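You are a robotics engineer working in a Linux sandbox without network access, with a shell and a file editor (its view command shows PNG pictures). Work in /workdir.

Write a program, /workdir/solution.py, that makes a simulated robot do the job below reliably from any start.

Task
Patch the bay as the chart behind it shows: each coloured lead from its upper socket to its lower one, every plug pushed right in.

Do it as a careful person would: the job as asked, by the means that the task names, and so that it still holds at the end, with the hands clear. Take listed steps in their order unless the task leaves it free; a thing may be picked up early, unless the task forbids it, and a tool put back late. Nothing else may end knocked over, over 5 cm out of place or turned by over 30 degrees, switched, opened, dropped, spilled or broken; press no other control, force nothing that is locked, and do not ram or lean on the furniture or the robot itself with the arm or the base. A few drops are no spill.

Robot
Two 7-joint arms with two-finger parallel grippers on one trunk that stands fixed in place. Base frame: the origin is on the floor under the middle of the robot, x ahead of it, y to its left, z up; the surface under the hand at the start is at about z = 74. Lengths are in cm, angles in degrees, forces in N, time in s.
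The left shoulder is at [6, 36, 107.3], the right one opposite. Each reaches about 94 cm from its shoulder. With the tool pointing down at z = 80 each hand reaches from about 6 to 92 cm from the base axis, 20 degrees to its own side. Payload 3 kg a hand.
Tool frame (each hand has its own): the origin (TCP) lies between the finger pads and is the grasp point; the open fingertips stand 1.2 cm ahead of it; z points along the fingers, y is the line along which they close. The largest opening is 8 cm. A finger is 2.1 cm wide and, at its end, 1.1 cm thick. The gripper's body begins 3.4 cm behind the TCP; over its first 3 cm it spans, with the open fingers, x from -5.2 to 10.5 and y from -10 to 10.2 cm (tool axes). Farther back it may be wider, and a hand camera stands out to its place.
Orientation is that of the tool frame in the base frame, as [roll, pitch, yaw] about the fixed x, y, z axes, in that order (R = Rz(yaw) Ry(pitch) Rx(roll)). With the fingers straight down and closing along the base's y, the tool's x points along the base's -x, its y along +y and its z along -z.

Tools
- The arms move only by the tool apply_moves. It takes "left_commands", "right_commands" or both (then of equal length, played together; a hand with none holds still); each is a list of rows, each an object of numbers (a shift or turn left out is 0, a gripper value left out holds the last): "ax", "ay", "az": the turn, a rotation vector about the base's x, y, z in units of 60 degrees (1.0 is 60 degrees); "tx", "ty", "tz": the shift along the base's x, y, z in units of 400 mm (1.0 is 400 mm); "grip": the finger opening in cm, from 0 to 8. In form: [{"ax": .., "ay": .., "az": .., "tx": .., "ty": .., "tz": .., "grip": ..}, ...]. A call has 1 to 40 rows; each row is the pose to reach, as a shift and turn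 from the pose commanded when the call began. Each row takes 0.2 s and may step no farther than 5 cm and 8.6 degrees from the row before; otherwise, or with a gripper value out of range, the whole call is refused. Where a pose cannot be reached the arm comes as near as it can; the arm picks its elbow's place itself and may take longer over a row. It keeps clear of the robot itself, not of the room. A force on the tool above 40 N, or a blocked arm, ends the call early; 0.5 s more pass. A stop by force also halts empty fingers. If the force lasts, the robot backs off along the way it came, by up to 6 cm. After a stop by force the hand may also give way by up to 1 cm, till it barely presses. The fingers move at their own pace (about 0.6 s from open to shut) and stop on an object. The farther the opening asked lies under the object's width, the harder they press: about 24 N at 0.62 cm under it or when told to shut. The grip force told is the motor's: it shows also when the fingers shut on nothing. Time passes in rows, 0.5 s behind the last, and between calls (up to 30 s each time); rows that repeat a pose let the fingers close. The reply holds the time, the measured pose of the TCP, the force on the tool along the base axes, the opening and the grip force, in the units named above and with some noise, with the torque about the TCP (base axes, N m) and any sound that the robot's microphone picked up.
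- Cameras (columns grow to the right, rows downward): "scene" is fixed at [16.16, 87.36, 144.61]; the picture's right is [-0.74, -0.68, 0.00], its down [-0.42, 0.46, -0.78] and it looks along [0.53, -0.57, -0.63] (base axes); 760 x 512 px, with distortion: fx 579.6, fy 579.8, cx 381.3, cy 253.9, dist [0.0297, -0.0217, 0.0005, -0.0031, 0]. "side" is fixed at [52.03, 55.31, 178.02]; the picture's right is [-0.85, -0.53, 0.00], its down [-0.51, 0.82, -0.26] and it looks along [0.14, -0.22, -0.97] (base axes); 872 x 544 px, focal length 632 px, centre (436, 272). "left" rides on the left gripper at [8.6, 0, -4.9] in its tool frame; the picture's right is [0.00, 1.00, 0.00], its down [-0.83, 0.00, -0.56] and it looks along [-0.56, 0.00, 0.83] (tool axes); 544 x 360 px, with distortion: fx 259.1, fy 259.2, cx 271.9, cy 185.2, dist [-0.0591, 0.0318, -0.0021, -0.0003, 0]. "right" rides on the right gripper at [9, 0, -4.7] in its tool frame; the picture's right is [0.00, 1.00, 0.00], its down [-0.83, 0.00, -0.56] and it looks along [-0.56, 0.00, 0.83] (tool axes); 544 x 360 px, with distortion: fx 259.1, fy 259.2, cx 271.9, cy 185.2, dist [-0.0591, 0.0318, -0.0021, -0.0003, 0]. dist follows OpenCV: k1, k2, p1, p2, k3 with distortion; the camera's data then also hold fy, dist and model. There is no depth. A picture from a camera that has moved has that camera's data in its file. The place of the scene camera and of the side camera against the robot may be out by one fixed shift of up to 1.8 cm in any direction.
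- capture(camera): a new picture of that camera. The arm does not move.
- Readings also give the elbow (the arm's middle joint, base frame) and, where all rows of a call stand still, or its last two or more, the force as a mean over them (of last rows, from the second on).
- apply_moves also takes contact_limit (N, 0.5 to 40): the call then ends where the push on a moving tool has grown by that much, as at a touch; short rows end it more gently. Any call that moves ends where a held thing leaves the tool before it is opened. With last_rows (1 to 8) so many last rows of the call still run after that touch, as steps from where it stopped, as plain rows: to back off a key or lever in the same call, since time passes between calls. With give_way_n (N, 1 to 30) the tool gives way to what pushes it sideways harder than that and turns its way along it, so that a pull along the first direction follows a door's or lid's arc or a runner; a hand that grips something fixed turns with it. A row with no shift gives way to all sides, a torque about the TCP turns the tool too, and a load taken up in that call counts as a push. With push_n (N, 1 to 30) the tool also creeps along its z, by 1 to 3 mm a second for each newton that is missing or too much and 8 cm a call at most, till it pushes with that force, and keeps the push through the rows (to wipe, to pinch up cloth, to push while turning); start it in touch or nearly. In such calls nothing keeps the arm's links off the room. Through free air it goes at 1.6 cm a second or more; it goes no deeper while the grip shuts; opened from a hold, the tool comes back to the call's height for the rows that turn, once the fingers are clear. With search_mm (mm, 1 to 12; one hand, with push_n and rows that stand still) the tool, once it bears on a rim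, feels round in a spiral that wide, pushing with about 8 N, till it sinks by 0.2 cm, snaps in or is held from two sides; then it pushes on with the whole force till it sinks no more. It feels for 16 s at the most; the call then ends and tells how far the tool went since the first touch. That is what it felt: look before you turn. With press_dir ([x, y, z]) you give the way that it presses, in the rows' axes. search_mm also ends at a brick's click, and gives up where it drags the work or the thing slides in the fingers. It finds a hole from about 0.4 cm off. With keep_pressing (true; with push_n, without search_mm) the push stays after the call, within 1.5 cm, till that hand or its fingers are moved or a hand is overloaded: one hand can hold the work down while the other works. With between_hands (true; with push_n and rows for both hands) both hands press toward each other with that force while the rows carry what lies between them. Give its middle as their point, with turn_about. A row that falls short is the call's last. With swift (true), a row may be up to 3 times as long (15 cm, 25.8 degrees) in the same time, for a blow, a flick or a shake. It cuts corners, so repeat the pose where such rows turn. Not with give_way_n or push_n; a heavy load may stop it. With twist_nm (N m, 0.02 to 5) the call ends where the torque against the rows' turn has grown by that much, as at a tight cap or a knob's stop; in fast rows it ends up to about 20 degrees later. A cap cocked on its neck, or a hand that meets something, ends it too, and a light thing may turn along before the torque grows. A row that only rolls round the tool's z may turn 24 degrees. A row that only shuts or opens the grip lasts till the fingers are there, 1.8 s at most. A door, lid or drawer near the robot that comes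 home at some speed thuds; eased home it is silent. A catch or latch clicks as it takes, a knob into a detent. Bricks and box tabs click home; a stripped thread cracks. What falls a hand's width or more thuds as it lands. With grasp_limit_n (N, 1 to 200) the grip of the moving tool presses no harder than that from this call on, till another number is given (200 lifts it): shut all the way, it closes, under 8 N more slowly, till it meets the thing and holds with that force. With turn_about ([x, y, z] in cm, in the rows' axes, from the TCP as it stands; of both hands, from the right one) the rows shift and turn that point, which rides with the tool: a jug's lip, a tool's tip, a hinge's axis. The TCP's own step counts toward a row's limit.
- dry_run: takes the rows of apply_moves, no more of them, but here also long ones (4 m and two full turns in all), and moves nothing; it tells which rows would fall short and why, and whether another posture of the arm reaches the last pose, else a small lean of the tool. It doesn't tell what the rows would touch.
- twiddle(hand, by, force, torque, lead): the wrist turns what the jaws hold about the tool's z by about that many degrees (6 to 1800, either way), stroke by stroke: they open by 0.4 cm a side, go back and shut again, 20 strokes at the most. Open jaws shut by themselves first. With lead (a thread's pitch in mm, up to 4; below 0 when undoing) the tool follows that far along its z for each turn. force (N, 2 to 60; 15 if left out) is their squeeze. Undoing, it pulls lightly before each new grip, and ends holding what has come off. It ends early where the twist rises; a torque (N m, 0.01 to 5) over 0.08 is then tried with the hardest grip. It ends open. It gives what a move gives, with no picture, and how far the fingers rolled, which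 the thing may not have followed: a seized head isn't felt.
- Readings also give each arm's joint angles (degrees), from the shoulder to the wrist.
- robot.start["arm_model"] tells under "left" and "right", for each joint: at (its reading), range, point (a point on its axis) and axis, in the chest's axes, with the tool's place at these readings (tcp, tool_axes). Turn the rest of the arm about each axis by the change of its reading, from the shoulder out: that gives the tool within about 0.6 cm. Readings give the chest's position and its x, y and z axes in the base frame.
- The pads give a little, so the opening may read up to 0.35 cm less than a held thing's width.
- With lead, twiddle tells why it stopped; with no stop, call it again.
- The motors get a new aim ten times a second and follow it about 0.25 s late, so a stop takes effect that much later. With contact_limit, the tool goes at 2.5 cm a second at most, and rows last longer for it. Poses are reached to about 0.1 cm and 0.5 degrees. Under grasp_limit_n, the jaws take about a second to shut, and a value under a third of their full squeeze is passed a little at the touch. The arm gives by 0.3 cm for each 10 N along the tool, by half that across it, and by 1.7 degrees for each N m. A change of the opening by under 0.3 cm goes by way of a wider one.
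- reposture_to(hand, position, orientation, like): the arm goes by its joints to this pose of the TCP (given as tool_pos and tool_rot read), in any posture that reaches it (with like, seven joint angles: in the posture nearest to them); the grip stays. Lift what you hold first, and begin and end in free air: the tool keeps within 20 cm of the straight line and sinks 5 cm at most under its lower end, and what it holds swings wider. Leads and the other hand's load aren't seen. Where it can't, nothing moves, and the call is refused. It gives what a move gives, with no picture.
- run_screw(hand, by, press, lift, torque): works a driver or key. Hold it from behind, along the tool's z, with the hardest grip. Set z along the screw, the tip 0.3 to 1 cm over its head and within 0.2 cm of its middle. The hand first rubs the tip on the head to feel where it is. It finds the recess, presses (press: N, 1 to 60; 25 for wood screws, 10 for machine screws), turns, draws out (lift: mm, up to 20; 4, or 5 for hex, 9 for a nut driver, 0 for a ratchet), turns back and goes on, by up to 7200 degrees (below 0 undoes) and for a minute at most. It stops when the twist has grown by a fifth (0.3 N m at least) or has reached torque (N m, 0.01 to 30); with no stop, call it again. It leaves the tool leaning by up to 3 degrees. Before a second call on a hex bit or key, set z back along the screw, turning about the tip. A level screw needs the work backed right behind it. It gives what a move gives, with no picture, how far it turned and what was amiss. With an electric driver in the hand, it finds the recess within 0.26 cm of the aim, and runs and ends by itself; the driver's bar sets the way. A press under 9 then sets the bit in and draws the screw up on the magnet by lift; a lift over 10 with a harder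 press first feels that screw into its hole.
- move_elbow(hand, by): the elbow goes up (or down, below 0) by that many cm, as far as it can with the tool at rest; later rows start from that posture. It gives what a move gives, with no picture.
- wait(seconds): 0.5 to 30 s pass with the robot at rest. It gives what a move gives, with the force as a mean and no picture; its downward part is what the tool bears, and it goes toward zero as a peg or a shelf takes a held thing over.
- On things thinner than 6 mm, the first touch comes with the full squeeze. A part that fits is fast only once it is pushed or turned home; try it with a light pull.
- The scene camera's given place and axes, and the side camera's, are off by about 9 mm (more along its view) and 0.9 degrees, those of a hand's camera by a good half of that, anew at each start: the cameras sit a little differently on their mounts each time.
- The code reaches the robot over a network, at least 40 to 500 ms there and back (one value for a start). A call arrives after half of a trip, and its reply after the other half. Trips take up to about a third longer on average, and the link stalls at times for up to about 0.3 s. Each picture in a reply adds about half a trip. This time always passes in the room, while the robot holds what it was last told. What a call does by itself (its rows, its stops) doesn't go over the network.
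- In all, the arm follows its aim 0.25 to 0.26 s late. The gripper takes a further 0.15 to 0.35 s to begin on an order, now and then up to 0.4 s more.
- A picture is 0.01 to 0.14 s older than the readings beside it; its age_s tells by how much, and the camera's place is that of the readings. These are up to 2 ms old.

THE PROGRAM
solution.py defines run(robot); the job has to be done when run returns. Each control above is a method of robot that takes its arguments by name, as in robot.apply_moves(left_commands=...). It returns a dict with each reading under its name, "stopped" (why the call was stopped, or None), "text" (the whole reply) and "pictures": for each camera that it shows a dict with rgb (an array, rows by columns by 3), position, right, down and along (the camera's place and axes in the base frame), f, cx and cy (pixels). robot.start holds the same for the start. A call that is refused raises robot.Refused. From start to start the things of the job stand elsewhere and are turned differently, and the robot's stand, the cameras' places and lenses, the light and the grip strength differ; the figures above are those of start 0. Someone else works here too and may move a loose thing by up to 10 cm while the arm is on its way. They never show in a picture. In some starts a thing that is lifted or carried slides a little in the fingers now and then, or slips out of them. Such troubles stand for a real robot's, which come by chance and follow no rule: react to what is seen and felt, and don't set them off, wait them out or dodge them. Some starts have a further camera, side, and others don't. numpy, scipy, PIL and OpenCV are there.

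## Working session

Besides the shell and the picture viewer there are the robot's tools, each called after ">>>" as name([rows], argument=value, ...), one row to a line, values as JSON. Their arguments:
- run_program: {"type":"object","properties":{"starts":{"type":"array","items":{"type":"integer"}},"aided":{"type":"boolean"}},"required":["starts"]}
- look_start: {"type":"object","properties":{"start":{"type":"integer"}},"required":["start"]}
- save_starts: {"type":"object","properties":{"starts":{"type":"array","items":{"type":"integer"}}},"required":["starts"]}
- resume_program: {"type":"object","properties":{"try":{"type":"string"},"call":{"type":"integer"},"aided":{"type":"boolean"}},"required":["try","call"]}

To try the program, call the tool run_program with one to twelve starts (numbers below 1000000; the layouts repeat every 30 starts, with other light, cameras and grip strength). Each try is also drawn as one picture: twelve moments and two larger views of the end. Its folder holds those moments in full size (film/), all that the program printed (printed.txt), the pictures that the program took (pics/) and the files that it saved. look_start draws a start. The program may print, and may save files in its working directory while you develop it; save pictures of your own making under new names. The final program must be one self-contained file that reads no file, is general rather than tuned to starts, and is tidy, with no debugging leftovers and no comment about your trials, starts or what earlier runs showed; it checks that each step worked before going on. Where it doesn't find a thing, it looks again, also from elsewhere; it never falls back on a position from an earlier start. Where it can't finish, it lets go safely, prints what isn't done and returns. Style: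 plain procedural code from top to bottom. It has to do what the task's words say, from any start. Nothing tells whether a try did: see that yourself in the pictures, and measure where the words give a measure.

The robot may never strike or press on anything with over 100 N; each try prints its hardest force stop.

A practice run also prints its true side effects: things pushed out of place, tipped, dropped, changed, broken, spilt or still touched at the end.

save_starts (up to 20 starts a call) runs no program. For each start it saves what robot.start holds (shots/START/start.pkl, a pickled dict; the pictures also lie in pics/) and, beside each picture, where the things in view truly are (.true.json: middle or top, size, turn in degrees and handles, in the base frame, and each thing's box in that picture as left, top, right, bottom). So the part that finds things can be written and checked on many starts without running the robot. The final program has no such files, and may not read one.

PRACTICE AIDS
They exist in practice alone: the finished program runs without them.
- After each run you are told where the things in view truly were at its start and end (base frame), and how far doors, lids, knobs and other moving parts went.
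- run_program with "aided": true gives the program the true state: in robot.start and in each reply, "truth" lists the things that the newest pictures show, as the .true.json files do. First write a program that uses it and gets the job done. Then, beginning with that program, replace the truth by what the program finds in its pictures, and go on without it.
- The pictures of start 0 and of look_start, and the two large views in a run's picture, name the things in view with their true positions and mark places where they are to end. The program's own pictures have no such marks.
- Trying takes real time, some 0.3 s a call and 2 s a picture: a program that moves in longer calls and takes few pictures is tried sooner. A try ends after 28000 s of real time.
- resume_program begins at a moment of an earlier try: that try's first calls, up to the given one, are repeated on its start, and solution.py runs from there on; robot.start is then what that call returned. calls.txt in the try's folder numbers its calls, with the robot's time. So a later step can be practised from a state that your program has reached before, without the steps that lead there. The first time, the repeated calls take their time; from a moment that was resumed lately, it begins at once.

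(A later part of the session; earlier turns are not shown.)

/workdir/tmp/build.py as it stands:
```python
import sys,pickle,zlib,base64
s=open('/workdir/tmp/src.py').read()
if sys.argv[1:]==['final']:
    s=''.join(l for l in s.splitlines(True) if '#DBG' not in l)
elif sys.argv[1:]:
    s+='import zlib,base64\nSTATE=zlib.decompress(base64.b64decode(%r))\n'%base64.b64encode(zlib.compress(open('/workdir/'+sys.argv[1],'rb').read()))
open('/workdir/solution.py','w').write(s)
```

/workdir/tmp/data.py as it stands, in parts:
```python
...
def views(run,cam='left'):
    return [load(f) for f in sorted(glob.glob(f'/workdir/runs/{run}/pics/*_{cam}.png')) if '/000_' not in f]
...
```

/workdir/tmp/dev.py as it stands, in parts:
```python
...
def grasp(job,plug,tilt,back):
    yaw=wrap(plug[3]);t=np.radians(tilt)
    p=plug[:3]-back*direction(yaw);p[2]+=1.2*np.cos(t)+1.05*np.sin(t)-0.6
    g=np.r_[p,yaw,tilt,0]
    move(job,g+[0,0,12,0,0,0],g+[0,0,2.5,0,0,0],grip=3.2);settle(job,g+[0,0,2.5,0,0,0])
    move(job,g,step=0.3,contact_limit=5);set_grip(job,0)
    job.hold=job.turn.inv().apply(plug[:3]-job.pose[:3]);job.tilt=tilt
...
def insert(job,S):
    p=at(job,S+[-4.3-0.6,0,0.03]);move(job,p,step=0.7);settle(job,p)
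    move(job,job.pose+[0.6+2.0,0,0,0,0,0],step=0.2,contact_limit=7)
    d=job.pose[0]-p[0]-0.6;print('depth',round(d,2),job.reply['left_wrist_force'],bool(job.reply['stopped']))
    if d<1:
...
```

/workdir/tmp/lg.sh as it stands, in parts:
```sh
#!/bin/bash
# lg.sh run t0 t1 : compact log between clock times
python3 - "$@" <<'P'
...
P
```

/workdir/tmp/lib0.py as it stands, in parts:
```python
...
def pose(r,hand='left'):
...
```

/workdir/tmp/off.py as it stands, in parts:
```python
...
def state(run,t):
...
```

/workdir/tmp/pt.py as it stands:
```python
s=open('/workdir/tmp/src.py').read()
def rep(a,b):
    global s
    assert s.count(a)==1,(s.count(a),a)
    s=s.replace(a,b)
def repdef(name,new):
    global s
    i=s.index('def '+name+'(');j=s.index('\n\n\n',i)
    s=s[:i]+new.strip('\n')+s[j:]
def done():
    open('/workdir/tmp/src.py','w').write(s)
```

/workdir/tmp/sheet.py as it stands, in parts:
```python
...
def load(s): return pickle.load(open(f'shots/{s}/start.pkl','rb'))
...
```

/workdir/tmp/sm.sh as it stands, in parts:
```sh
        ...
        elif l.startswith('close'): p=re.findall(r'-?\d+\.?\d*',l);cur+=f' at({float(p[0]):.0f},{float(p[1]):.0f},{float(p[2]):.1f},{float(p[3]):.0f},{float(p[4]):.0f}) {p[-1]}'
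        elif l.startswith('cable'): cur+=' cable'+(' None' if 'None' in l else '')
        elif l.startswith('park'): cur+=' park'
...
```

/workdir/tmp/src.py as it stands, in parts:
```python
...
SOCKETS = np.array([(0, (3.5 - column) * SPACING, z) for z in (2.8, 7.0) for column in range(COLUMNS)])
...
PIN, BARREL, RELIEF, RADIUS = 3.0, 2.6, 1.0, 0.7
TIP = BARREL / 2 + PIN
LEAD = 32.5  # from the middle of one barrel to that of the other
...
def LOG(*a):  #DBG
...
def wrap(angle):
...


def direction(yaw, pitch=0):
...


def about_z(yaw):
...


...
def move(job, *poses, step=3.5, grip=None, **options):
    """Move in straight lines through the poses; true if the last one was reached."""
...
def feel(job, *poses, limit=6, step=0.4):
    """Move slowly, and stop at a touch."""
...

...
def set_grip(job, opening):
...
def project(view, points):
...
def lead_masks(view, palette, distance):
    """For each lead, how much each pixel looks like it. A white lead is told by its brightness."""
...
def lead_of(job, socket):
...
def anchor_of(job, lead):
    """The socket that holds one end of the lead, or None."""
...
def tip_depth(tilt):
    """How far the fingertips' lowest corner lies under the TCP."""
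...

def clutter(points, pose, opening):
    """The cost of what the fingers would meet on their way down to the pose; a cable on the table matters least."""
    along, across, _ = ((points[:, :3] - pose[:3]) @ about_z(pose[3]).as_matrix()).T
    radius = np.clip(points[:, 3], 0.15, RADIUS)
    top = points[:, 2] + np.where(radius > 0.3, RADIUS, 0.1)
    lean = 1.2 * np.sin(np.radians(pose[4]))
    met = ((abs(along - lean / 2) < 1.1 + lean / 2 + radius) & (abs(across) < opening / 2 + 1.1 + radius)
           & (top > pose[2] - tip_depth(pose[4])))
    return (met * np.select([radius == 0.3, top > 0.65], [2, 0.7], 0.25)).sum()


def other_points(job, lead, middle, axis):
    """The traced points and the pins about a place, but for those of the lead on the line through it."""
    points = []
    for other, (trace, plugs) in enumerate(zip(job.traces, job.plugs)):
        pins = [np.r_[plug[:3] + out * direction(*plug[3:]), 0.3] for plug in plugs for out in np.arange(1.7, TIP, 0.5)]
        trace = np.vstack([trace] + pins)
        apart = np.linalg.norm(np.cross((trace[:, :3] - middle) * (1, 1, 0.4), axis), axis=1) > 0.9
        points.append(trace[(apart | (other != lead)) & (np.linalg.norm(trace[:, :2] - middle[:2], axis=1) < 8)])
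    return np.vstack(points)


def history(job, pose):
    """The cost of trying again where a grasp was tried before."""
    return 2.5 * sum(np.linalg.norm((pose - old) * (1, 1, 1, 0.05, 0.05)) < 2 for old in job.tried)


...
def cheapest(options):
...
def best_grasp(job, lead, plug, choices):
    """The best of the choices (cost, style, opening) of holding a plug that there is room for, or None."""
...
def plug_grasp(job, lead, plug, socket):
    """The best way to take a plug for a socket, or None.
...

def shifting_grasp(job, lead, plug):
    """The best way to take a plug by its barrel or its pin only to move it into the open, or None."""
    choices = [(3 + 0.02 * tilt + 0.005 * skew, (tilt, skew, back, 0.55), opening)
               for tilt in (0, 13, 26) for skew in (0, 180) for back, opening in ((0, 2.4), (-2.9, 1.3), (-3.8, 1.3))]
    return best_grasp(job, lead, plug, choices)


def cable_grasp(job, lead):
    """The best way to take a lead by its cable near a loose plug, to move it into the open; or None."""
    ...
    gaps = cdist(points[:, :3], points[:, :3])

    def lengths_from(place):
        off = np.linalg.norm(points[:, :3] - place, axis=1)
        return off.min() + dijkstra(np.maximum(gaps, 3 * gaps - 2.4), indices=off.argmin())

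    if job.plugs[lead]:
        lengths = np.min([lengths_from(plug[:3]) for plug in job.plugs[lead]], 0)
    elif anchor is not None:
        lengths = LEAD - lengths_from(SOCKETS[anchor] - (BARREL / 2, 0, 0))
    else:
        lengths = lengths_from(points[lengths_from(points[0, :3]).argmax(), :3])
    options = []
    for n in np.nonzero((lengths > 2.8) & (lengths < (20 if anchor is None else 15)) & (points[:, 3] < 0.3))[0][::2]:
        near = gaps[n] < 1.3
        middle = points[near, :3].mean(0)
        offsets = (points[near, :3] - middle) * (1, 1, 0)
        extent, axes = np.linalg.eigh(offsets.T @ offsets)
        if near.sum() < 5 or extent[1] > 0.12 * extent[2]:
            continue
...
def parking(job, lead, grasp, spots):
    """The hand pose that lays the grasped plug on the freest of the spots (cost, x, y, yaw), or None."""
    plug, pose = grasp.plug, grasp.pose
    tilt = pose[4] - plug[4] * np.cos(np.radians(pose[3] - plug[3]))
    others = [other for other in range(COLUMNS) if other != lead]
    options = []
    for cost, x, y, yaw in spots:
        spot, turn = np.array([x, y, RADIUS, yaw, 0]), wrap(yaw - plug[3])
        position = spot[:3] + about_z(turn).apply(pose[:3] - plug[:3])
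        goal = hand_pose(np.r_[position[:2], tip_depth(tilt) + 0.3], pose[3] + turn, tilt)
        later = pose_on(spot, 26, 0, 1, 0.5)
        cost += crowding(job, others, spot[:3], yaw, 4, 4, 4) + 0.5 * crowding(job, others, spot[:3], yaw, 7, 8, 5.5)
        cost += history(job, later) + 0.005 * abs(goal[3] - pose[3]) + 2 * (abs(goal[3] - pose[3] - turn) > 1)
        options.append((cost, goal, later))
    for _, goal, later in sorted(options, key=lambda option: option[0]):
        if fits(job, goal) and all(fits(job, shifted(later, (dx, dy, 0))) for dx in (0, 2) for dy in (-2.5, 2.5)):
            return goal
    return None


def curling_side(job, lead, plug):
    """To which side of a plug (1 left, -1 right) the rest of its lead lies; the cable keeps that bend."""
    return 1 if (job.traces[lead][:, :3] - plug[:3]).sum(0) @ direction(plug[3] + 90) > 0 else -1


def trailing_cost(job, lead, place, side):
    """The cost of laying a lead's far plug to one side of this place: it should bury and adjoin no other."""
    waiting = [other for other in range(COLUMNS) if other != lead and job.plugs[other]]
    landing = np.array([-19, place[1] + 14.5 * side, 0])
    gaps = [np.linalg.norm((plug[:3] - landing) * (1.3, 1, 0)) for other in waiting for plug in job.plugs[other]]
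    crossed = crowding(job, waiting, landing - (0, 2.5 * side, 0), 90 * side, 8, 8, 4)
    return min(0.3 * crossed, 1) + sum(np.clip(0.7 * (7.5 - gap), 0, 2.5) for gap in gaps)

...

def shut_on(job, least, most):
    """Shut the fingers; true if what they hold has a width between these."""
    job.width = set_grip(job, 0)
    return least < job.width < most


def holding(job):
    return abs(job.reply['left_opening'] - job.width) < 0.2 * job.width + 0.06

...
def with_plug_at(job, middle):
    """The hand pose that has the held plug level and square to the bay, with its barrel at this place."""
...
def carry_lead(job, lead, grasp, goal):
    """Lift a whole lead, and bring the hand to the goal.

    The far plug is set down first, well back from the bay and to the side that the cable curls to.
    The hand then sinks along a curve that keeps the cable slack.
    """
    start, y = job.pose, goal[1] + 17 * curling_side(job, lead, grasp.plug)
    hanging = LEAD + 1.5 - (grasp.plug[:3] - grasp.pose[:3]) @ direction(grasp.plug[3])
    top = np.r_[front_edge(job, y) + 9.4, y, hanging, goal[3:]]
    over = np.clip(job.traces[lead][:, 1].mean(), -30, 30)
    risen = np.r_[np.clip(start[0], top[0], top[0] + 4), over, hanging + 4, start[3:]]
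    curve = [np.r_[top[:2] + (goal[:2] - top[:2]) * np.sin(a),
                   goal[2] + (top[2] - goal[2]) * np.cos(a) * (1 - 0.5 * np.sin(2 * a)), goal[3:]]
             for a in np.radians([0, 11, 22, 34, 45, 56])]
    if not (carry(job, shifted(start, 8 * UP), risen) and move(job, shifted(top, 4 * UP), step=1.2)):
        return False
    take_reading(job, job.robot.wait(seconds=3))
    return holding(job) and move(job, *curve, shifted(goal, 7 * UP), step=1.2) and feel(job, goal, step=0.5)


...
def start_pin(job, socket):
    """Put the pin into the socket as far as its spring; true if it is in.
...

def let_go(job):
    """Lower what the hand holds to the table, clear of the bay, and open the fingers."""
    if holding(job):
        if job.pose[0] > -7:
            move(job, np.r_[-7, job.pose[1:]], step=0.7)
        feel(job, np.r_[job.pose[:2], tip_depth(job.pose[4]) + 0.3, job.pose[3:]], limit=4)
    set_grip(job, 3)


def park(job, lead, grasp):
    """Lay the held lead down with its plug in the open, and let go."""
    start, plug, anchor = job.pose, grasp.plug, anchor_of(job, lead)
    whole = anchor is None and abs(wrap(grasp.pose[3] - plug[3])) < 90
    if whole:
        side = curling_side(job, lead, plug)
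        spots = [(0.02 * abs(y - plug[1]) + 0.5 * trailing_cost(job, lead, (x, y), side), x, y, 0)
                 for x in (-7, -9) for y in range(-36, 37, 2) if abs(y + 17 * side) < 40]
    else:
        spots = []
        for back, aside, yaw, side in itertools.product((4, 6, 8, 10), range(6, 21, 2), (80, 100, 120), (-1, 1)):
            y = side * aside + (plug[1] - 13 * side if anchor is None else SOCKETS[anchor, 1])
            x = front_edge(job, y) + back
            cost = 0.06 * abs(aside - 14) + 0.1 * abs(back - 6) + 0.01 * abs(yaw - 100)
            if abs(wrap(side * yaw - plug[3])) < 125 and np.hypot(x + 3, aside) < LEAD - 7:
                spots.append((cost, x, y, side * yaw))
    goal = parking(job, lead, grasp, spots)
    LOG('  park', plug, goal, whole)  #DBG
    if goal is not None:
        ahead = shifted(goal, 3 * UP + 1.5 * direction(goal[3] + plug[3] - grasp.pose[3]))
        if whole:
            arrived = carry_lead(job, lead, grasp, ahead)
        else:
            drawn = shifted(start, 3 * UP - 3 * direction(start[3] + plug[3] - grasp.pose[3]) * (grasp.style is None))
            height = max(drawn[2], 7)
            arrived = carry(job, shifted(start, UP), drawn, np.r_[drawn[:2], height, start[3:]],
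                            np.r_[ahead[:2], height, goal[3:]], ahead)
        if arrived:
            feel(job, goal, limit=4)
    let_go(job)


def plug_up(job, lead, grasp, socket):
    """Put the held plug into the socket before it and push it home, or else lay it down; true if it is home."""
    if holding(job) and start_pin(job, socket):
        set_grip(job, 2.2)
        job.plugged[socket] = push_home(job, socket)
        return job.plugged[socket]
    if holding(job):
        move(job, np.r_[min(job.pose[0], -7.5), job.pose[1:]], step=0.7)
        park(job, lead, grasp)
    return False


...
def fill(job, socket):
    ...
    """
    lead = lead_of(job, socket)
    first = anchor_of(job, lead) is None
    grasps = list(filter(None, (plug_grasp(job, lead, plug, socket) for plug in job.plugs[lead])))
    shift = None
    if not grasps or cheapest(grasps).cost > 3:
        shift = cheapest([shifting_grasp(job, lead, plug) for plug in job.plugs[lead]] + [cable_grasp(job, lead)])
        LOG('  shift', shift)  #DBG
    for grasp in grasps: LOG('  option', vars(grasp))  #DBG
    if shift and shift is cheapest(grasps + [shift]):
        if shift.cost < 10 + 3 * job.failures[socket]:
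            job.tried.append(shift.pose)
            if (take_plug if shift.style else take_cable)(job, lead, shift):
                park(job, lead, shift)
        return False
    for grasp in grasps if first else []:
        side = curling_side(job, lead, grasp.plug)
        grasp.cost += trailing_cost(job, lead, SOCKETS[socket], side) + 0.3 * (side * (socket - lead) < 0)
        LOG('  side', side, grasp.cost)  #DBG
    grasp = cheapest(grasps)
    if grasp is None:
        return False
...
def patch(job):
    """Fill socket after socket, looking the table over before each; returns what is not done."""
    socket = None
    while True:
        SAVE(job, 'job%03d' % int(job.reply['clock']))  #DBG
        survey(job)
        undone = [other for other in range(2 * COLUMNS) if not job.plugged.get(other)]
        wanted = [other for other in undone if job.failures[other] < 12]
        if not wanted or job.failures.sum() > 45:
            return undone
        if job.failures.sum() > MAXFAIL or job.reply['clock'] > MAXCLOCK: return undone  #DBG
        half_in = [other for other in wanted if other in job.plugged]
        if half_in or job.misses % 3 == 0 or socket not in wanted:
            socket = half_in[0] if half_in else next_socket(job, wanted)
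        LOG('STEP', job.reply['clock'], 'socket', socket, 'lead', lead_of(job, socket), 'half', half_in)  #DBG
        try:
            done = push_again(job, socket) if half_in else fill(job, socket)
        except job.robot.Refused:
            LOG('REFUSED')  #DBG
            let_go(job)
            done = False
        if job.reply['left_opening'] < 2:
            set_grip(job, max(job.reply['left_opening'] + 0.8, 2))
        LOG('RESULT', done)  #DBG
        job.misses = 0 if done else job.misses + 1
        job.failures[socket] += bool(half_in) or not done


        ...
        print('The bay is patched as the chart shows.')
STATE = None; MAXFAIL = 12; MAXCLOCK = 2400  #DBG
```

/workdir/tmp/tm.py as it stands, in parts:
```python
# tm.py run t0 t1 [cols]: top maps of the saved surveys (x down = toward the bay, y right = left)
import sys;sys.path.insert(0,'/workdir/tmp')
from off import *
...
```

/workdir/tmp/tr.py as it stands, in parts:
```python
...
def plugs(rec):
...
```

```bash
cd /workdir; cat > tmp/p2.py <<'P'
import sys; sys.path.insert(0,'/workdir/tmp')
from pt import *
repdef('shut_on','''
def shut_on(job, least, most):
    """Shut the fingers; true if what they hold has a width between these, or else they open again."""
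    job.width = set_grip(job, 0)
    if not least < job.width < most:
        set_grip(job, job.width + 1.2)
    return least < job.width < most
''')
repdef('let_go','''
def let_go(job):
    """Lower whatever the fingers are shut on to the table, clear of the bay, and open them."""
    if job.reply['left_grip_force'] > 8:
        if job.reply['left_opening'] > 0.1 and job.pose[2] > tip_depth(job.pose[4]) + 0.5:
            move(job, np.r_[min(job.pose[0], -7.5), job.pose[1:]], step=0.7)
            feel(job, np.r_[job.pose[:2], tip_depth(job.pose[4]) + 0.3, job.pose[3:]], limit=4)
        set_grip(job, job.reply['left_opening'] + 1.4)
''')
repdef('curling_side','''
def curling_side(job, lead, plug):
    """To which side of a plug (1 left, -1 right) its lead bends; the cable keeps that bend."""
    partners = [other for other in job.plugs[lead] if np.linalg.norm(other[:3] - plug[:3]) > 1]
    rest = np.array(partners) if len(partners) == 1 else job.traces[lead]
    return 1 if (rest[:, :3] - plug[:3]).sum(0) @ direction(plug[3] + 90) > 0 else -1


def length_behind(grasp):
    """How much of the lead lies between the fingers and the far plug's barrel."""
    return LEAD - (grasp.plug[:3] - grasp.pose[:3]) @ direction(grasp.plug[3])
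''')
rep("    hanging = LEAD + 1.5 - (grasp.plug[:3] - grasp.pose[:3]) @ direction(grasp.plug[3])\n","    hanging = length_behind(grasp) + 1.5\n")
rep('''    plug, pose = grasp.plug, grasp.pose
    tilt =''','''    plug, pose, anchor = grasp.plug, grasp.pose, anchor_of(job, lead)
    tilt =''')
rep('''        options.append((cost, goal, later))
''','''        if anchor is not None:
            cost += max(np.linalg.norm(goal[:3] - SOCKETS[anchor]) + 3 - length_behind(grasp), 0)
        options.append((cost, goal, later))
''')
rep('''            if abs(wrap(side * yaw - plug[3])) < 125 and np.hypot(x + 3, aside) < LEAD - 7:''','''            if abs(wrap(side * yaw - plug[3])) < 125:''')
rep('''    """Lay the held lead down with its plug in the open, and let go."""''','''    """Lay the held lead down with its plug in the open: a free lead as a whole, or else just this end."""''')
rep('''            feel(job, goal, limit=4)
    let_go(job)
''','''            feel(job, goal, limit=4)
''')
rep('''            LOG('REFUSED')  #DBG
            let_go(job)
            done = False
        if job.reply['left_opening'] < 2:
            set_grip(job, max(job.reply['left_opening'] + 0.8, 2))
''','''            LOG('REFUSED')  #DBG
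            done = False
        let_go(job)
''')
done()
P
python3 tmp/p2.py; cat > tmp/dec.py <<'P'
# dec.py RUN:t:socket ... : the decisions on a saved survey, drawn
import sys;sys.path.insert(0,'/workdir/tmp')
from tm import *
import time
ims=[]
for spec in sys.argv[1:]:
    run,t0,socket=spec.split(':');t0=float(t0);socket=int(socket)
    J=sorted(glob.glob(f'/workdir/runs/{run}/job*.pkl'),key=lambda f:int(re.findall(r'job(\d+)',f)[0]))
    T=[float(l.split()[1]) for l in open(f'/workdir/runs/{run}/log.txt') if l.startswith('survey')]
    k=int(np.argmin(abs(np.array(T)-t0)))
    job=SimpleNamespace(**pickle.load(open(J[k+1],'rb')));prev=pickle.load(open(J[k],'rb'))
    job.plugged={s:h for s,h in prev['plugged'].items() if s!=socket};job.tried=prev['tried'];job.failures=prev['failures']
    lead=lead_of(job,socket);t=time.time()
    print('==',spec,'lead',lead)
    for p in job.plugs[lead]:
        g=plug_grasp(job,lead,p,socket);s=shifting_grasp(job,lead,p);side=curling_side(job,lead,p)
        print('  plug',p,'side',side,round(trailing_cost(job,lead,SOCKETS[socket],side),1),'|',g and (round(g.cost,1),g.style,g.opening),'|',s and (round(s.cost,1),s.style))
    c=cable_grasp(job,lead);print('  cable',c and (round(c.cost,1),c.pose,round(LEAD-length_behind(c),1)))
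    sh=cheapest([shifting_grasp(job,lead,p) for p in job.plugs[lead]]+[c])
    if sh:
        job.pose=sh.pose
        src.carry=src.carry_lead=lambda *a,**k:False
        src.LOG=print;park(job,lead,sh);src.LOG=lambda *a:None
    print('  ',round(time.time()-t,1),'s')
P
python3 tmp/dec.py 019_start6:438:3 019_start6:674:10 019_start6:721:10 019_start15:620:10 019_start20:644:10 019_start20:1036:5 019_start20:1122:12 019_start20:1175:12 019_start6:1044:5 019_start6:1091:5 019_start6:1222:15 019_start21:804:12 019_start21:1535:0 019_start21:1587:0 019_start21:1640:0 019_start15:1151:5
```

```text
== 019_start6:438:3 lead 2
  plug [-7.54  2.17  0.75 -0.17  0.01] side 1 3.2 | (np.float64(0.0), (26, 0, 1.1, 0.55), 3) | (np.float64(3.3), (13, 0, 0, 0.55))
  plug [-7.57  6.45  0.79 -0.12  0.11] side -1 1.6 | (np.float64(0.0), (26, 0, 1.1, 0.55), 3) | (np.float64(3.3), (13, 0, 0, 0.55))
  cable (np.float64(3.8), array([-10.71,   2.19,   1.26,   0.33,   0.  ]), np.float64(3.2))
  park [-7.54  2.17  0.75 -0.17  0.01] [ -7.   -14.     1.71   0.    13.  ] True
   0.5 s
== 019_start6:674:10 lead 2
  plug [-20.65  16.19   0.83 109.12  -0.09] side -1 3.5 | (np.float64(0.7), (8, 22, -0.5, 0.55), 3) | (np.float64(3.0), (0, 0, -2.9, 0.55))
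  cable (np.float64(10.5), array([-17.37,   3.64,   1.26, 123.18,   0.  ]), np.float64(14.5))
  park [-20.65  16.19   0.83 109.12  -0.09] [-20.    24.96   1.5  100.     0.  ] False
   0.5 s
== 019_start6:721:10 lead 2
  plug [-20.66  16.13   0.77 110.93  -0.03] side -1 3.5 | (np.float64(5.0), (8, 12, -0.5, 0.55), 3) | (np.float64(3.0), (0, 0, -2.9, 0.55))
  cable (np.float64(15.1), array([-17.3 ,   3.63,   1.26, 118.41,   0.  ]), np.float64(14.4))
  park [-20.66  16.13   0.77 110.93  -0.03] [-20.    24.96   1.5  100.     0.  ] False
   0.4 s
== 019_start15:620:10 lead 2
  plug [-20.81  16.45   0.82 105.39  -1.11] side -1 3.5 | (np.float64(4.3), (8, 0, -0.5, 0.55), 3) | (np.float64(3.0), (0, 0, -2.9, 0.55))
  cable (np.float64(8.4), array([-20.18,  14.03,   2.91, 101.15,   0.  ]), np.float64(5.9))
  park [-20.81  16.45   0.82 105.39  -1.11] [-19.76  24.97   1.5  100.     0.  ] False
   0.5 s
== 019_start20:644:10 lead 2
  plug [-19.7   15.09   0.88 106.25   0.05] side -1 3.5 | (np.float64(8.5), (8, 12, -0.5, 0.55), 3) | (np.float64(3.0), (0, 0, -2.9, 0.55))
  cable (np.float64(7.3), array([-17.44,   2.96,   1.26, 100.16,   0.  ]), np.float64(13.8))
  park [-19.7   15.09   0.88 106.25   0.05] [-19.75  24.96   1.5  100.     0.  ] False
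   0.5 s
== 019_start20:1036:5 lead 4
  plug [-4.81 33.82  0.85  4.82  0.07] side 1 3.5 | (np.float64(0.4), (26, 22, 1.1, 0.55), 3) | None
  plug [-5.1  38.12  0.86  3.92  0.08] side -1 0.3 | None | None
  cable (np.float64(4.4), array([-12.13,  33.26,   1.26,   6.12,   0.  ]), np.float64(7.4))
  park [-4.75 34.06  0.3   6.12  0.  ] [-16.42  22.     1.5    0.     0.  ] True
   0.4 s
== 019_start20:1122:12 lead 4
  plug [-19.     9.1    0.84  94.1    0.14] side -1 0.5 | (np.float64(9.1), (8, 0, 0.5, 0.55), 3) | (np.float64(9.5), (26, 0, -3.8, 0.55))
  cable (np.float64(9.8), array([-18.64,   4.03,   1.26, -87.21,   0.  ]), np.float64(6.0))
  park [-19.     9.1    0.84  94.1    0.14] [-20.59  17.44   1.84  80.    26.  ] False
   0.6 s
== 019_start20:1175:12 lead 4
  plug [-16.92   8.59   0.88 102.94  -0.33] side -1 0.4 | (np.float64(11.7), (8, 0, 1.0, 0.55), 2.3) | (np.float64(3.0), (0, 0, -2.9, 0.55))
  cable (np.float64(12.1), array([-15.41,  -4.46,   3.23, 117.71,   0.  ]), np.float64(14.9))
  park [-16.92   8.59   0.88 102.94  -0.33] [-20.75  10.56   1.5   80.     0.  ] False
   0.6 s
== 019_start6:1044:5 lead 4
  plug [ 0.74 29.91  0.78 -4.69  0.65] side 1 1.6 | None | None
  plug [ 1.   34.17  0.83 -4.89  0.39] side -1 0.2 | None | None
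  cable (np.float64(5.0), array([-8.18, 30.4 ,  1.45, -3.25, 12.  ]), np.float64(9.0))
  park [ 0.81 29.89  0.21 -3.25  0.  ] [-18.    22.     1.69   0.    12.  ] True
   0.6 s
== 019_start6:1091:5 lead 4
  plug [-7.8  29.16  0.79 -2.3  -0.01] side 1 1.6 | (np.float64(4.8), (26, 0, 1.1, 0.55), 2.3) | (np.float64(3.0), (0, 0, -2.9, 0.55))
  plug [-8.59 32.17  0.82 18.69  0.5 ] side -1 0.2 | (np.float64(4.4), (26, 0, 1.1, 0.55), 2.3) | (np.float64(6.1), (13, 0, 0, 0.55))
  cable (np.float64(4.4), array([-15.03,  29.51,   1.3 ,   8.63,   0.  ]), np.float64(7.3))
  park [-7.8  29.16  0.79 -2.3  -0.01] [ -6.1 -22.    1.5   0.    0. ] True
   0.4 s
== 019_start6:1222:15 lead 7
  plug [-14.8   11.94   0.97  82.13  -3.4 ] side -1 3.4 | (np.float64(13.9), (8, 0, 1.0, 0.3), 3) | (np.float64(3.0), (0, 0, -3.8, 0.55))
  cable (np.float64(4.5), array([-16.06,   3.83,   1.26,  78.23,   0.  ]), np.float64(8.3))
  park [-14.8   11.94   0.97  82.13  -3.4 ] [-18.9   15.67   1.5   80.     0.  ] False
   0.5 s
== 019_start21:804:12 lead 4
  plug [-21.02   6.62   0.74 105.14  -0.11] side -1 3.5 | (np.float64(4.3), (8, -12, 1.0, 0.3), 3) | (np.float64(3.0), (0, 0, -3.8, 0.55))
  cable (np.float64(8.8), array([-20.17,   3.85,   1.26, 103.05,   0.  ]), np.float64(3.6))
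  park [-21.02   6.62   0.74 105.14  -0.11] [-23.15   8.99   1.5  120.     0.  ] False
   0.5 s
== 019_start21:1535:0 lead 1
  plug [ -5.34 -21.21   0.7  -57.2    0.32] side 1 1.0 | None | None
  plug [ -3.73 -19.51   0.86 -30.8    0.78] side -1 0.2 | None | None
  cable (np.float64(5.7), array([-12.19, -14.96,   1.45, -29.08,  12.  ]), np.float64(10.3))
  park [ -3.15 -19.99   0.21 -29.08   0.  ] [-19.34 -22.     1.69   0.    12.  ] True
   0.4 s
== 019_start21:1587:0 lead 1
  plug [ -9.43 -19.22   0.7   22.31  -0.17] side -1 0.3 | (np.float64(10.0), (26, 12, 1.1, 0.55), 3) | (np.float64(3.3), (13, 0, -2.9, 0.55))
  plug [ -8.54 -21.85   0.76 -18.14  -0.4 ] side 1 1.0 | (np.float64(8.4), (26, 0, 1.1, 0.55), 3) | None
  cable (np.float64(4.4), array([-16.07, -21.99,   1.41,  17.43,   0.  ]), np.float64(7.3))
  park [ -9.43 -19.22   0.7   22.31  -0.17] [-6.1  20.    1.71  0.   13.  ] True
   0.6 s
== 019_start21:1640:0 lead 1
  plug [ -8.41 -23.38   0.72  -4.09   0.06] side 1 1.0 | (np.float64(6.1), (22, 22, 1.1, 0.55), 3) | (np.float64(11.7), (13, 0, 0, 0.55))
  plug [ -8.09 -20.68   0.71 -16.61   0.11] side -1 0.3 | (np.float64(6.5), (26, 0, 1.1, 0.55), 2.3) | None
  cable (np.float64(3.8), array([-11.69, -23.2 ,   1.26,  -2.47,   0.  ]), np.float64(3.2))
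  park [ -8.48 -23.34   0.86  -2.47   0.  ] [-12.21 -24.     1.5    0.     0.  ] True
   0.6 s
== 019_start15:1151:5 lead 4
  plug [ -4.06  32.53   0.75 -25.55  -0.06] side 1 1.0 | None | None
  plug [ -2.21  36.39   0.79 -24.91  -0.14] side -1 3.3 | None | None
  cable (np.float64(8.0), array([-15.37,  40.75,   1.26,  58.66,   0.  ]), np.float64(15.2))
  park [-7.48 53.7   0.29 58.66  0.  ] [-24.17  28.     1.5   -0.     0.  ] True
   0.5 s
```

```bash
cd /workdir; cat > tmp/p3.py <<'P'
import sys; sys.path.insert(0,'/workdir/tmp')
from pt import *
repdef('clutter','''
def clutter(points, pose, opening):
    """The weight of the points that the fingers would meet on their way down to the pose."""
    along, across, _ = ((points[:, :3] - pose[:3]) @ about_z(pose[3]).as_matrix()).T
    radius = np.clip(points[:, 3], 0.15, RADIUS)
    top = points[:, 2] + np.where(radius > 0.3, RADIUS, 0.1)
    lean = 1.2 * np.sin(np.radians(pose[4]))
    return points[(abs(along - lean / 2) < 1.1 + lean / 2 + radius) & (abs(across) < opening / 2 + 1.1 + radius)
                  & (top > pose[2] - tip_depth(pose[4])), 4].sum()
''')
repdef('other_points','''
def other_points(job, lead, middle, axis):
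    """Points (x, y, z, radius, weight) on the leads about a place, but for this lead's on the line through it.

    A pin hinders the fingers most, and a cable that lies on the table least.
    """
    points = []
    for other, (trace, plugs) in enumerate(zip(job.traces, job.plugs)):
        pins = [np.r_[plug[:3] + out * direction(*plug[3:]), 0.25, 1.5]
                for plug in plugs for out in np.arange(1.7, TIP, 0.5)]
        trace = np.vstack([np.c_[trace, np.where((trace[:, 3] > 0.3) | (trace[:, 2] > 0.55), 0.7, 0.25)]] + pins)
        apart = np.linalg.norm(np.cross((trace[:, :3] - middle) * (1, 1, 0.4), axis), axis=1) > 0.9
        points.append(trace[(apart | (other != lead)) & (np.linalg.norm(trace[:, :2] - middle[:2], axis=1) < 8)])
    return np.vstack(points)
''')
repdef('shifting_grasp','''
def shifting_grasp(job, lead, plug):
    """The best way to take a plug by its barrel or its pin only to move it into the open, or None."""
    holds = (3, 0, 2.4), (3, -2.9, 1.4), (3.3, -3.8, 1.4), (3.4, -2.9, 0.9), (3.7, -3.8, 0.9)
    return best_grasp(job, lead, plug, [(cost + 0.02 * tilt + 0.005 * skew, (tilt, skew, back, 0.55), opening)
                                        for cost, back, opening in holds for tilt in (0, 13, 26) for skew in (0, 180)])
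''')
rep('''    for grasp in grasps: LOG('  option', vars(grasp))  #DBG
''','''    for grasp in grasps: LOG('  option', vars(grasp))  #DBG
    kind = FORCE.pop(0) if FORCE else ''  #DBG
    if kind == 'p': grasps = []; shift = cheapest(best_grasp(job, lead, plug, [(3 + tilt / 50, (tilt, 0, -2.9, 0.55), 1.4) for tilt in (0, 13, 26)]) for plug in job.plugs[lead])  #DBG
    if kind == 'c': grasps = []; shift = cable_grasp(job, lead)  #DBG
    job.spoil = kind  #DBG
''')
rep('''    if holding(job) and start_pin(job, socket):
        set_grip(job, 2.2)
''','''    if getattr(job, 'spoil', '') == 'f': job.spoil = ''; park(job, lead, grasp); return False  #DBG
    if getattr(job, 'spoil', '') == 'h': job.spoil = ''; start_pin(job, socket); feel(job, with_plug_at(job, SOCKETS[socket] - (TIP - 1.15, 0, 0))); set_grip(job, 2.2); job.plugged[socket] = True; return True  #DBG
    if holding(job) and start_pin(job, socket):
        set_grip(job, 2.2)
''')
rep("STATE = None; MAXFAIL = 12; MAXCLOCK = 2400","STATE = None; FORCE = list('p-chf--pch-f-'); MAXFAIL = 12; MAXCLOCK = 1050")
done()
P
python3 tmp/p3.py; python3 tmp/build.py; python3 tmp/dec.py 019_start20:1122:12 019_start6:674:10
```

```text
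== 019_start20:1122:12 lead 4
  plug [-19.     9.1    0.84  94.1    0.14] side -1 0.5 | (np.float64(9.1), (8, 0, 0.5, 0.55), 3) | (np.float64(8.3), (26, 0, -3.8, 0.55))
  cable (np.float64(9.8), array([-18.64,   4.03,   1.26, -87.21,   0.  ]), np.float64(6.0))
  park [-19.     9.1    0.84  94.1    0.14] [-20.59  17.44   1.84  80.    26.  ] False
   0.8 s
== 019_start6:674:10 lead 2
  plug [-20.65  16.19   0.83 109.12  -0.09] side -1 3.5 | (np.float64(0.7), (8, 22, -0.5, 0.55), 3) | (np.float64(3.0), (0, 0, -2.9, 0.55))
  cable (np.float64(10.5), array([-17.37,   3.64,   1.26, 123.18,   0.  ]), np.float64(14.5))
  park [-20.65  16.19   0.83 109.12  -0.09] [-20.    24.96   1.5  100.     0.  ] False
   0.6 s
```

>>> run_program(starts=[6], aided=true)

```text
start 6: the program ran to its end; ended at 1093 s after 439 calls; force stops 0; side effects: none; picture: runs/020_start6/film.png
truly, at the start (base frame, cm): red patch lead middle [67.0, 56.9, 74.3]; red plug middle [76.5, 59.0, 74.7], turned -90.0 degrees; red plug middle [76.5, 54.7, 74.7], turned -90.0 degrees; orange patch lead middle [67.0, 13.9, 74.3]; orange plug middle [76.5, 16.0, 74.7], turned -90.0 degrees; orange plug middle [76.5, 11.7, 74.7], turned -90.0 degrees; yellow patch lead middle [67.0, 39.7, 74.3]; yellow plug middle [76.5, 41.8, 74.7], turned -90.0 degrees; yellow plug middle [76.5, 37.5, 74.7], turned -90.0 degrees; green patch lead middle [67.0, 22.4, 74.3]; green plug middle [76.5, 24.6, 74.7], turned -90.0 degrees; green plug middle [76.5, 20.3, 74.7], turned -90.0 degrees; blue patch lead middle [75.3, 67.9, 74.3]; blue plug middle [84.9, 69.5, 74.7], turned -93.0 degrees; blue plug middle [84.6, 65.2, 74.7], turned -93.0 degrees; purple patch lead middle [72.0, 4.2, 74.3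]
truly, at the end (base frame, cm): red patch lead middle [69.5, 45.7, 75.1]; red plug middle [63.4, 58.7, 74.7], turned 17.0 degrees; red plug middle [82.8, 41.6, 76.8], turned -90.0 degrees; orange patch lead middle [74.3, 47.5, 76.7]; orange plug middle [82.8, 45.9, 81.0], turned -90.0 degrees; orange plug middle [82.8, 50.0, 76.8], turned -90.0 degrees; yellow patch lead middle [69.7, 34.1, 75.1]; yellow plug middle [82.8, 37.5, 76.8], turned -90.0 degrees; yellow plug middle [64.5, 21.3, 74.7], turned 169.0 degrees; green patch lead middle [69.2, 42.5, 75.0]; green plug middle [82.8, 45.9, 76.8], turned -90.0 degrees; green plug middle [62.8, 29.9, 74.7], turned 169.0 degrees; blue patch lead middle [75.3, 67.9, 74.3]; blue plug middle [84.9, 69.5, 74.7], turned -93.0 degrees; blue plug middle [84.6, 65.2, 74.7], turned -93.0 degrees; purple patch lead middle [72.0, 4.2, 74.3]
undone [5, 6, 7, 8, 10, 11, 12, 13, 14, 15]
```

```bash
cd /workdir; sed -i "s/elif l.startswith('cable'): cur+=' cable'+(' None' if 'None' in l else '')/elif l.startswith('shift'): cur+=' shift'+(' None' if l.endswith('None') else re.search(r'cost=\\\\D*(?:64\\\\()?(\\\\d+\\\\.?\\\\d?)',l).group(1))\n        elif l.startswith('direct'): cur+=' d'+re.findall(r'-?\\\\d+\\\\.?\\\\d*',l)[0]\n        elif l.startswith('pushed'): cur+=' p'+re.findall(r'-?\\\\d+\\\\.?\\\\d*',l)[0]\n        elif l.startswith('REFUSED'): cur+=' REFUSED'/" tmp/sm.sh; sed -i 's/cost=\\D\*(?:64\\()?/cost=(?:np.float64\\()?/' tmp/sm.sh; bash tmp/sm.sh 020_start6; grep "out " runs/020_start6/log.txt; python3 tmp/tm.py 3 020_start6:0:1100
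```

```text
== 020_start6
38.5 s4 l7 at(-8,11,0.9,-1,1) 0.93 park   <<<<<
117.2 s4 l7 at(-9,12,0.8,-2,-0) 0.97 STOP@176.0 d0.02 p0.05 SEARCH pin(1.26,-0.04,0.12) rock(1.6,3.4) home 0.06s 
207.7 s0 l1 CC0.96 park   <<<<<
288.9 s0 l1 at(-17,-37,0.7,-78,-0) 0.84 STOP@370.4 d1.22 p1.49 pin(1.49,0.05,0.05) 
388.0 s0 l1 half at(-3,15,2.7,-2,2) 0.95 STOP@414.3 STOP@415.6 d1.34 p1.5 pin(1.5,0.1,-0.06) home -0.01s 
442.1 s1 l3 at(-8,-11,0.7,-5,-0) 0.93 park   <<<<<
548.8 s1 l3 at(-7,-14,0.8,-4,-6) 0.93 STOP@608.4 d1.2 p1.6 pin(1.6,-0.04,0.13) home 0.03s 
635.0 s9 l1 at(-19,29,0.9,98,-8) 0.94 STOP@683.4 d1.43 p1.9 pin(1.9,-0.09,0.07) home 0.04s 
709.3 s3 l2   <<<<<
726.3 s3 l2 CC0.97 park   <<<<<
798.5 s3 l2 at(-20,19,1.1,78,-12) 0.96 STOP@865.5 d0.99 p1.1 pin(1.1,-0.06,-0.04) rock(1.48,-3.16) 
885.6 s3 l2 half at(-3,2,2.7,0,4) 0.94 STOP@909.7 STOP@911.0 d1.32 p1.42 pin(1.42,0.08,-0.17) rock(1.63,-0.8) home 0.05s 
939.3 s2 l0 at(-7,19,0.7,2,0) 0.96 STOP@996.7 d1.28 p1.6 pin(1.6,-0.04,0.12) home 1.14 home -0.01s 
1027.2 s8 l0 at(-18,22,0.7,99,-0) 0.93 park   <<<<<
   out 0 [-2.8 14.7  2.8  0.   0. ] 0.78 0.27
   out 0 [-2.8 14.7  2.8  0.   0. ] 0.78 0.27
   out 1 [-1.4 10.5  2.8  0.   0. ] 0.49 0.49
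   out 3 [-2.8  2.1  2.8  0.   0. ] 0.77 0.25
   out 3 [-2.8  2.1  2.8  0.   0. ] 0.77 0.25
```

View /workdir/tmp/v.png

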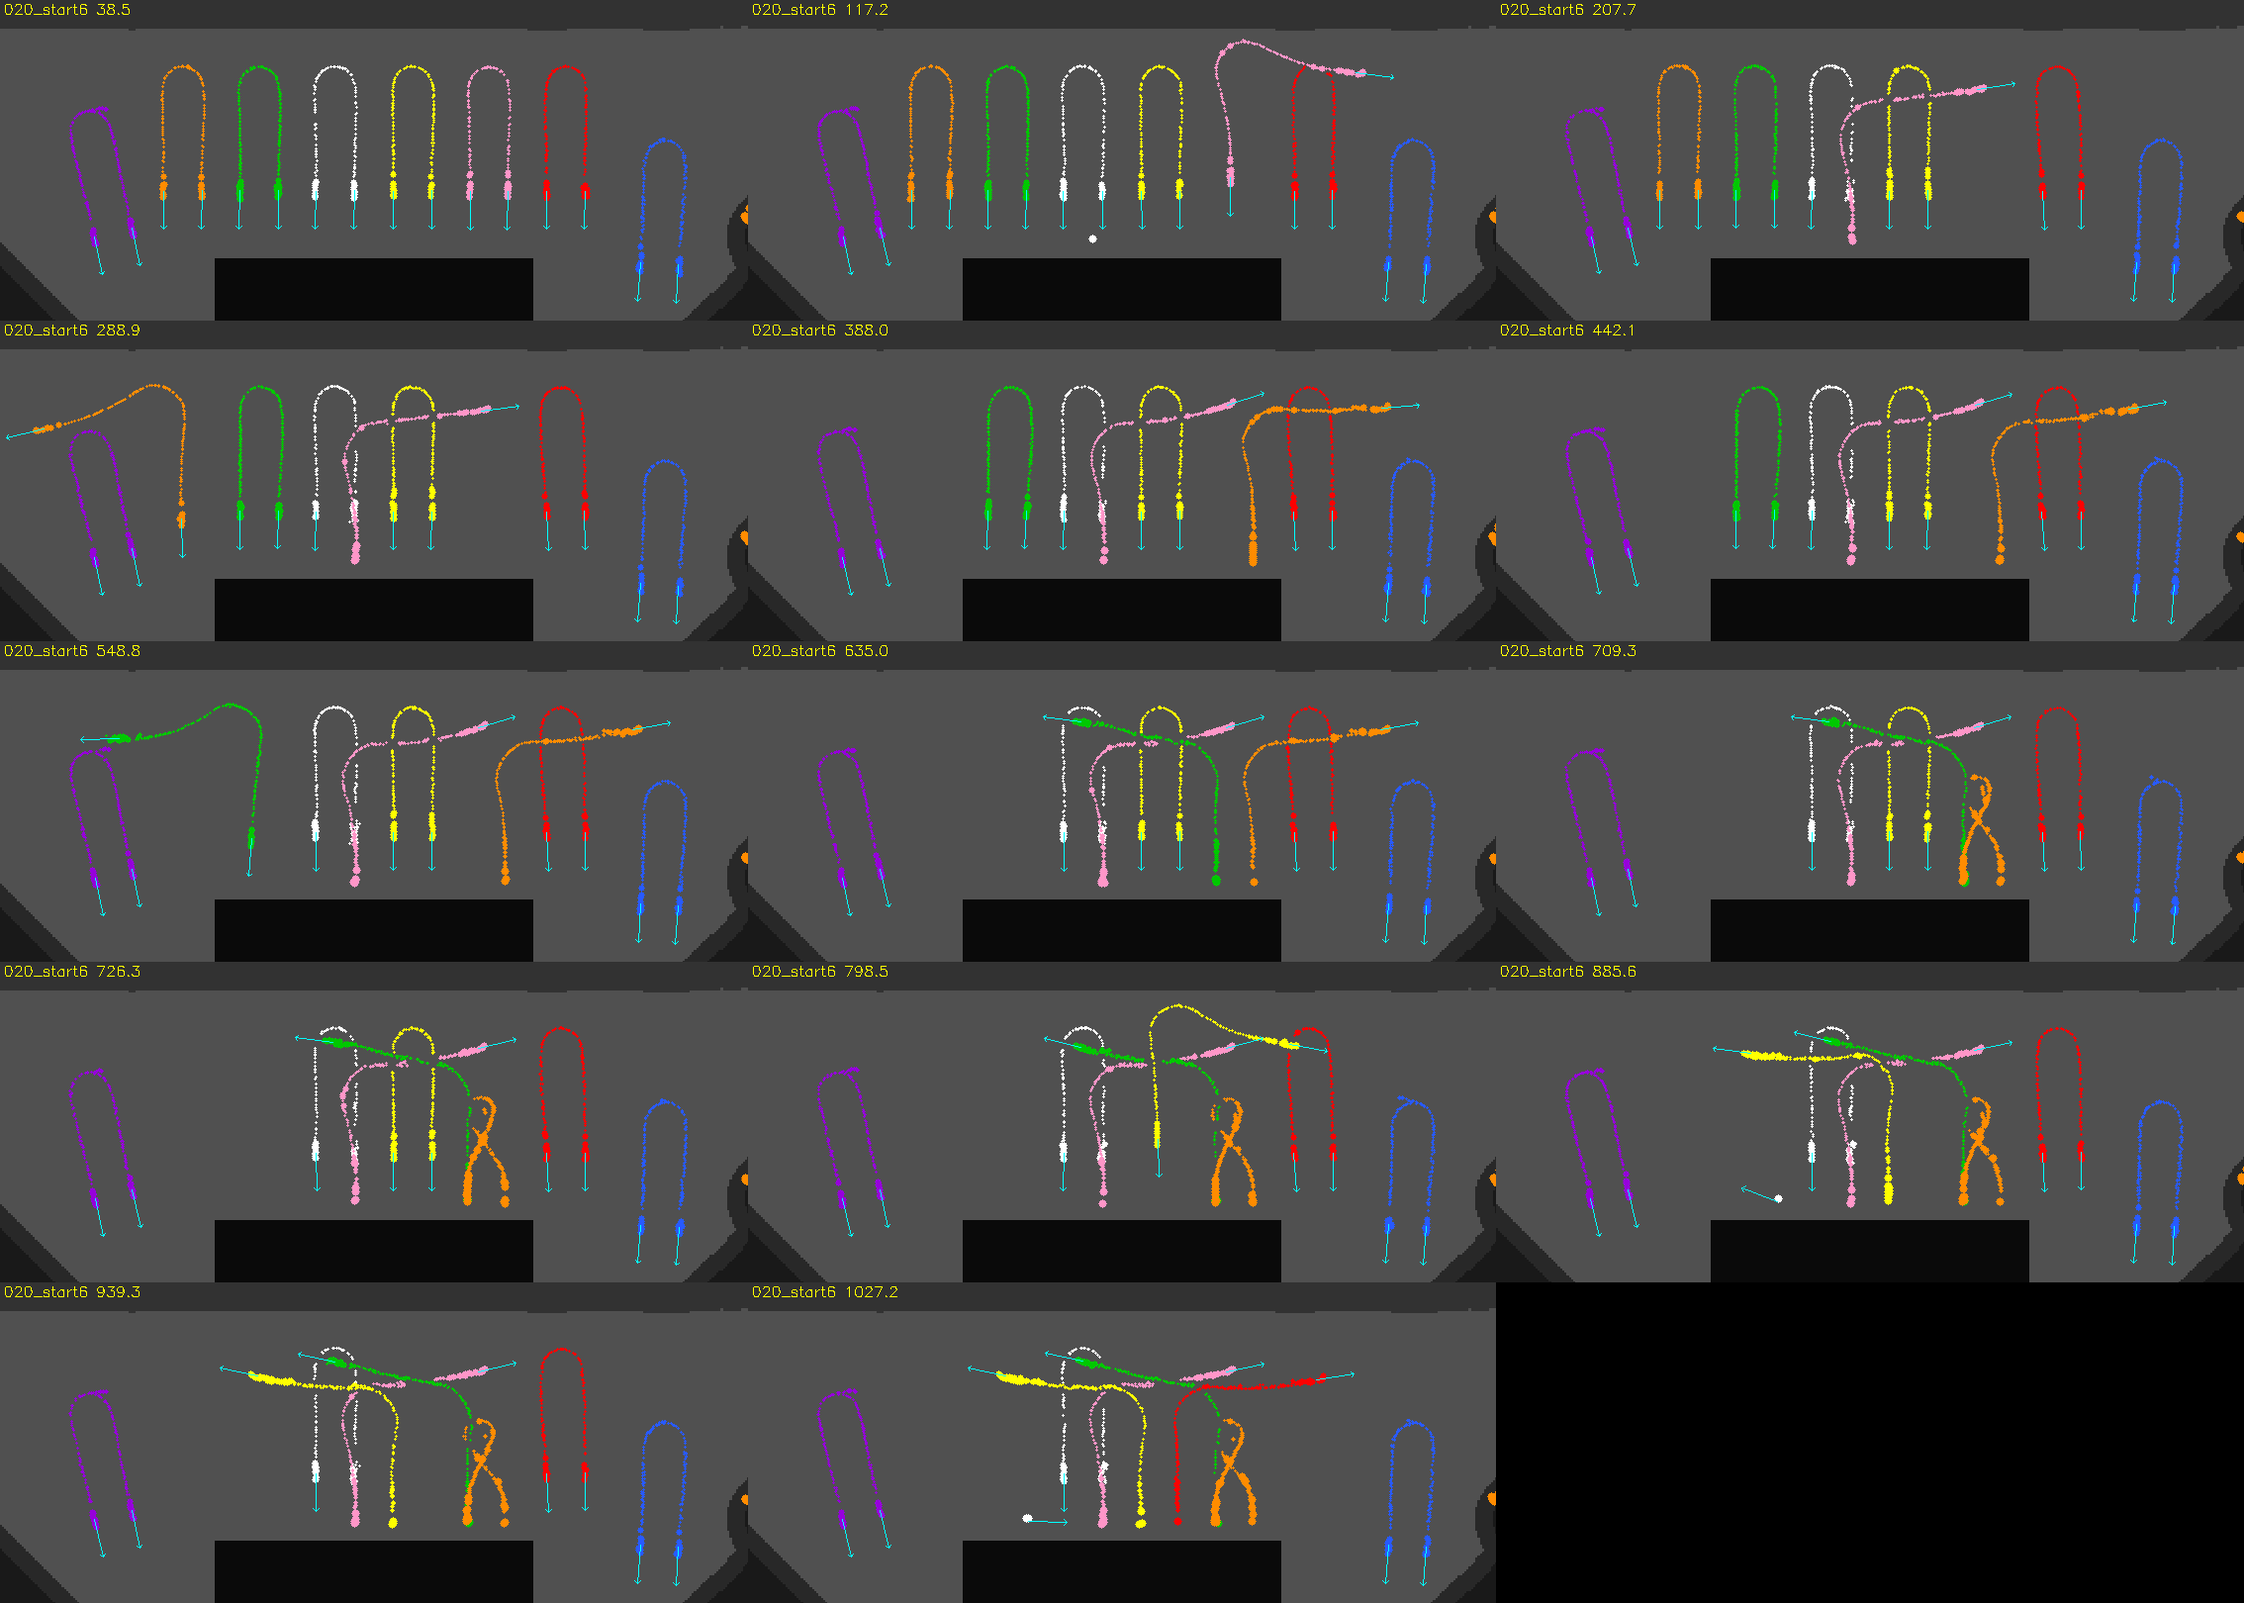

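```bash
cd /workdir; mkdir -p keep; bash tmp/lg.sh 020_start6 880 886 | grep "plug 6"; bash tmp/lg.sh 020_start6 1020 1028 | grep "plug 6"; cat > tmp/w.py <<'P'
import sys;sys.path.insert(0,'/workdir/tmp')
from off import *
job=state('020_start6',1027.2)
ims=[]
for v in job.views[1:4]:
    m=lead_masks(v,job.palette,33)[6]
    u,w=project(v,np.array([-2.5,-10.5,2.5])).astype(int)
    u=np.clip(u,80,460);w=np.clip(w,60,300)
    a=v['rgb'][w-60:w+60,u-80:u+80];b=np.dstack([m*255]*3)[w-60:w+60,u-80:u+80].astype(np.uint8)
    ims.append(cv2.resize(np.vstack([a,b]),None,fx=3,fy=3))
cv2.imwrite('/workdir/tmp/v.png',np.hstack(ims)[...,::-1])
P
python3 tmp/w.py
```

```text
 plug 6 [-7.53 -6.49 0.71 -0.13 0.03] 0.77 0.78
 plug 6 [ -2.08 -10.38 6.84 248.91 13.75] 0.73 0.62
 plug 6 [-7.54 -6.51 0.67 0. 0.01] 0.89 0.75
 plug 6 [ -2.14 -10.45 7.15 88.73 -7.97] 0.64 0.6
```

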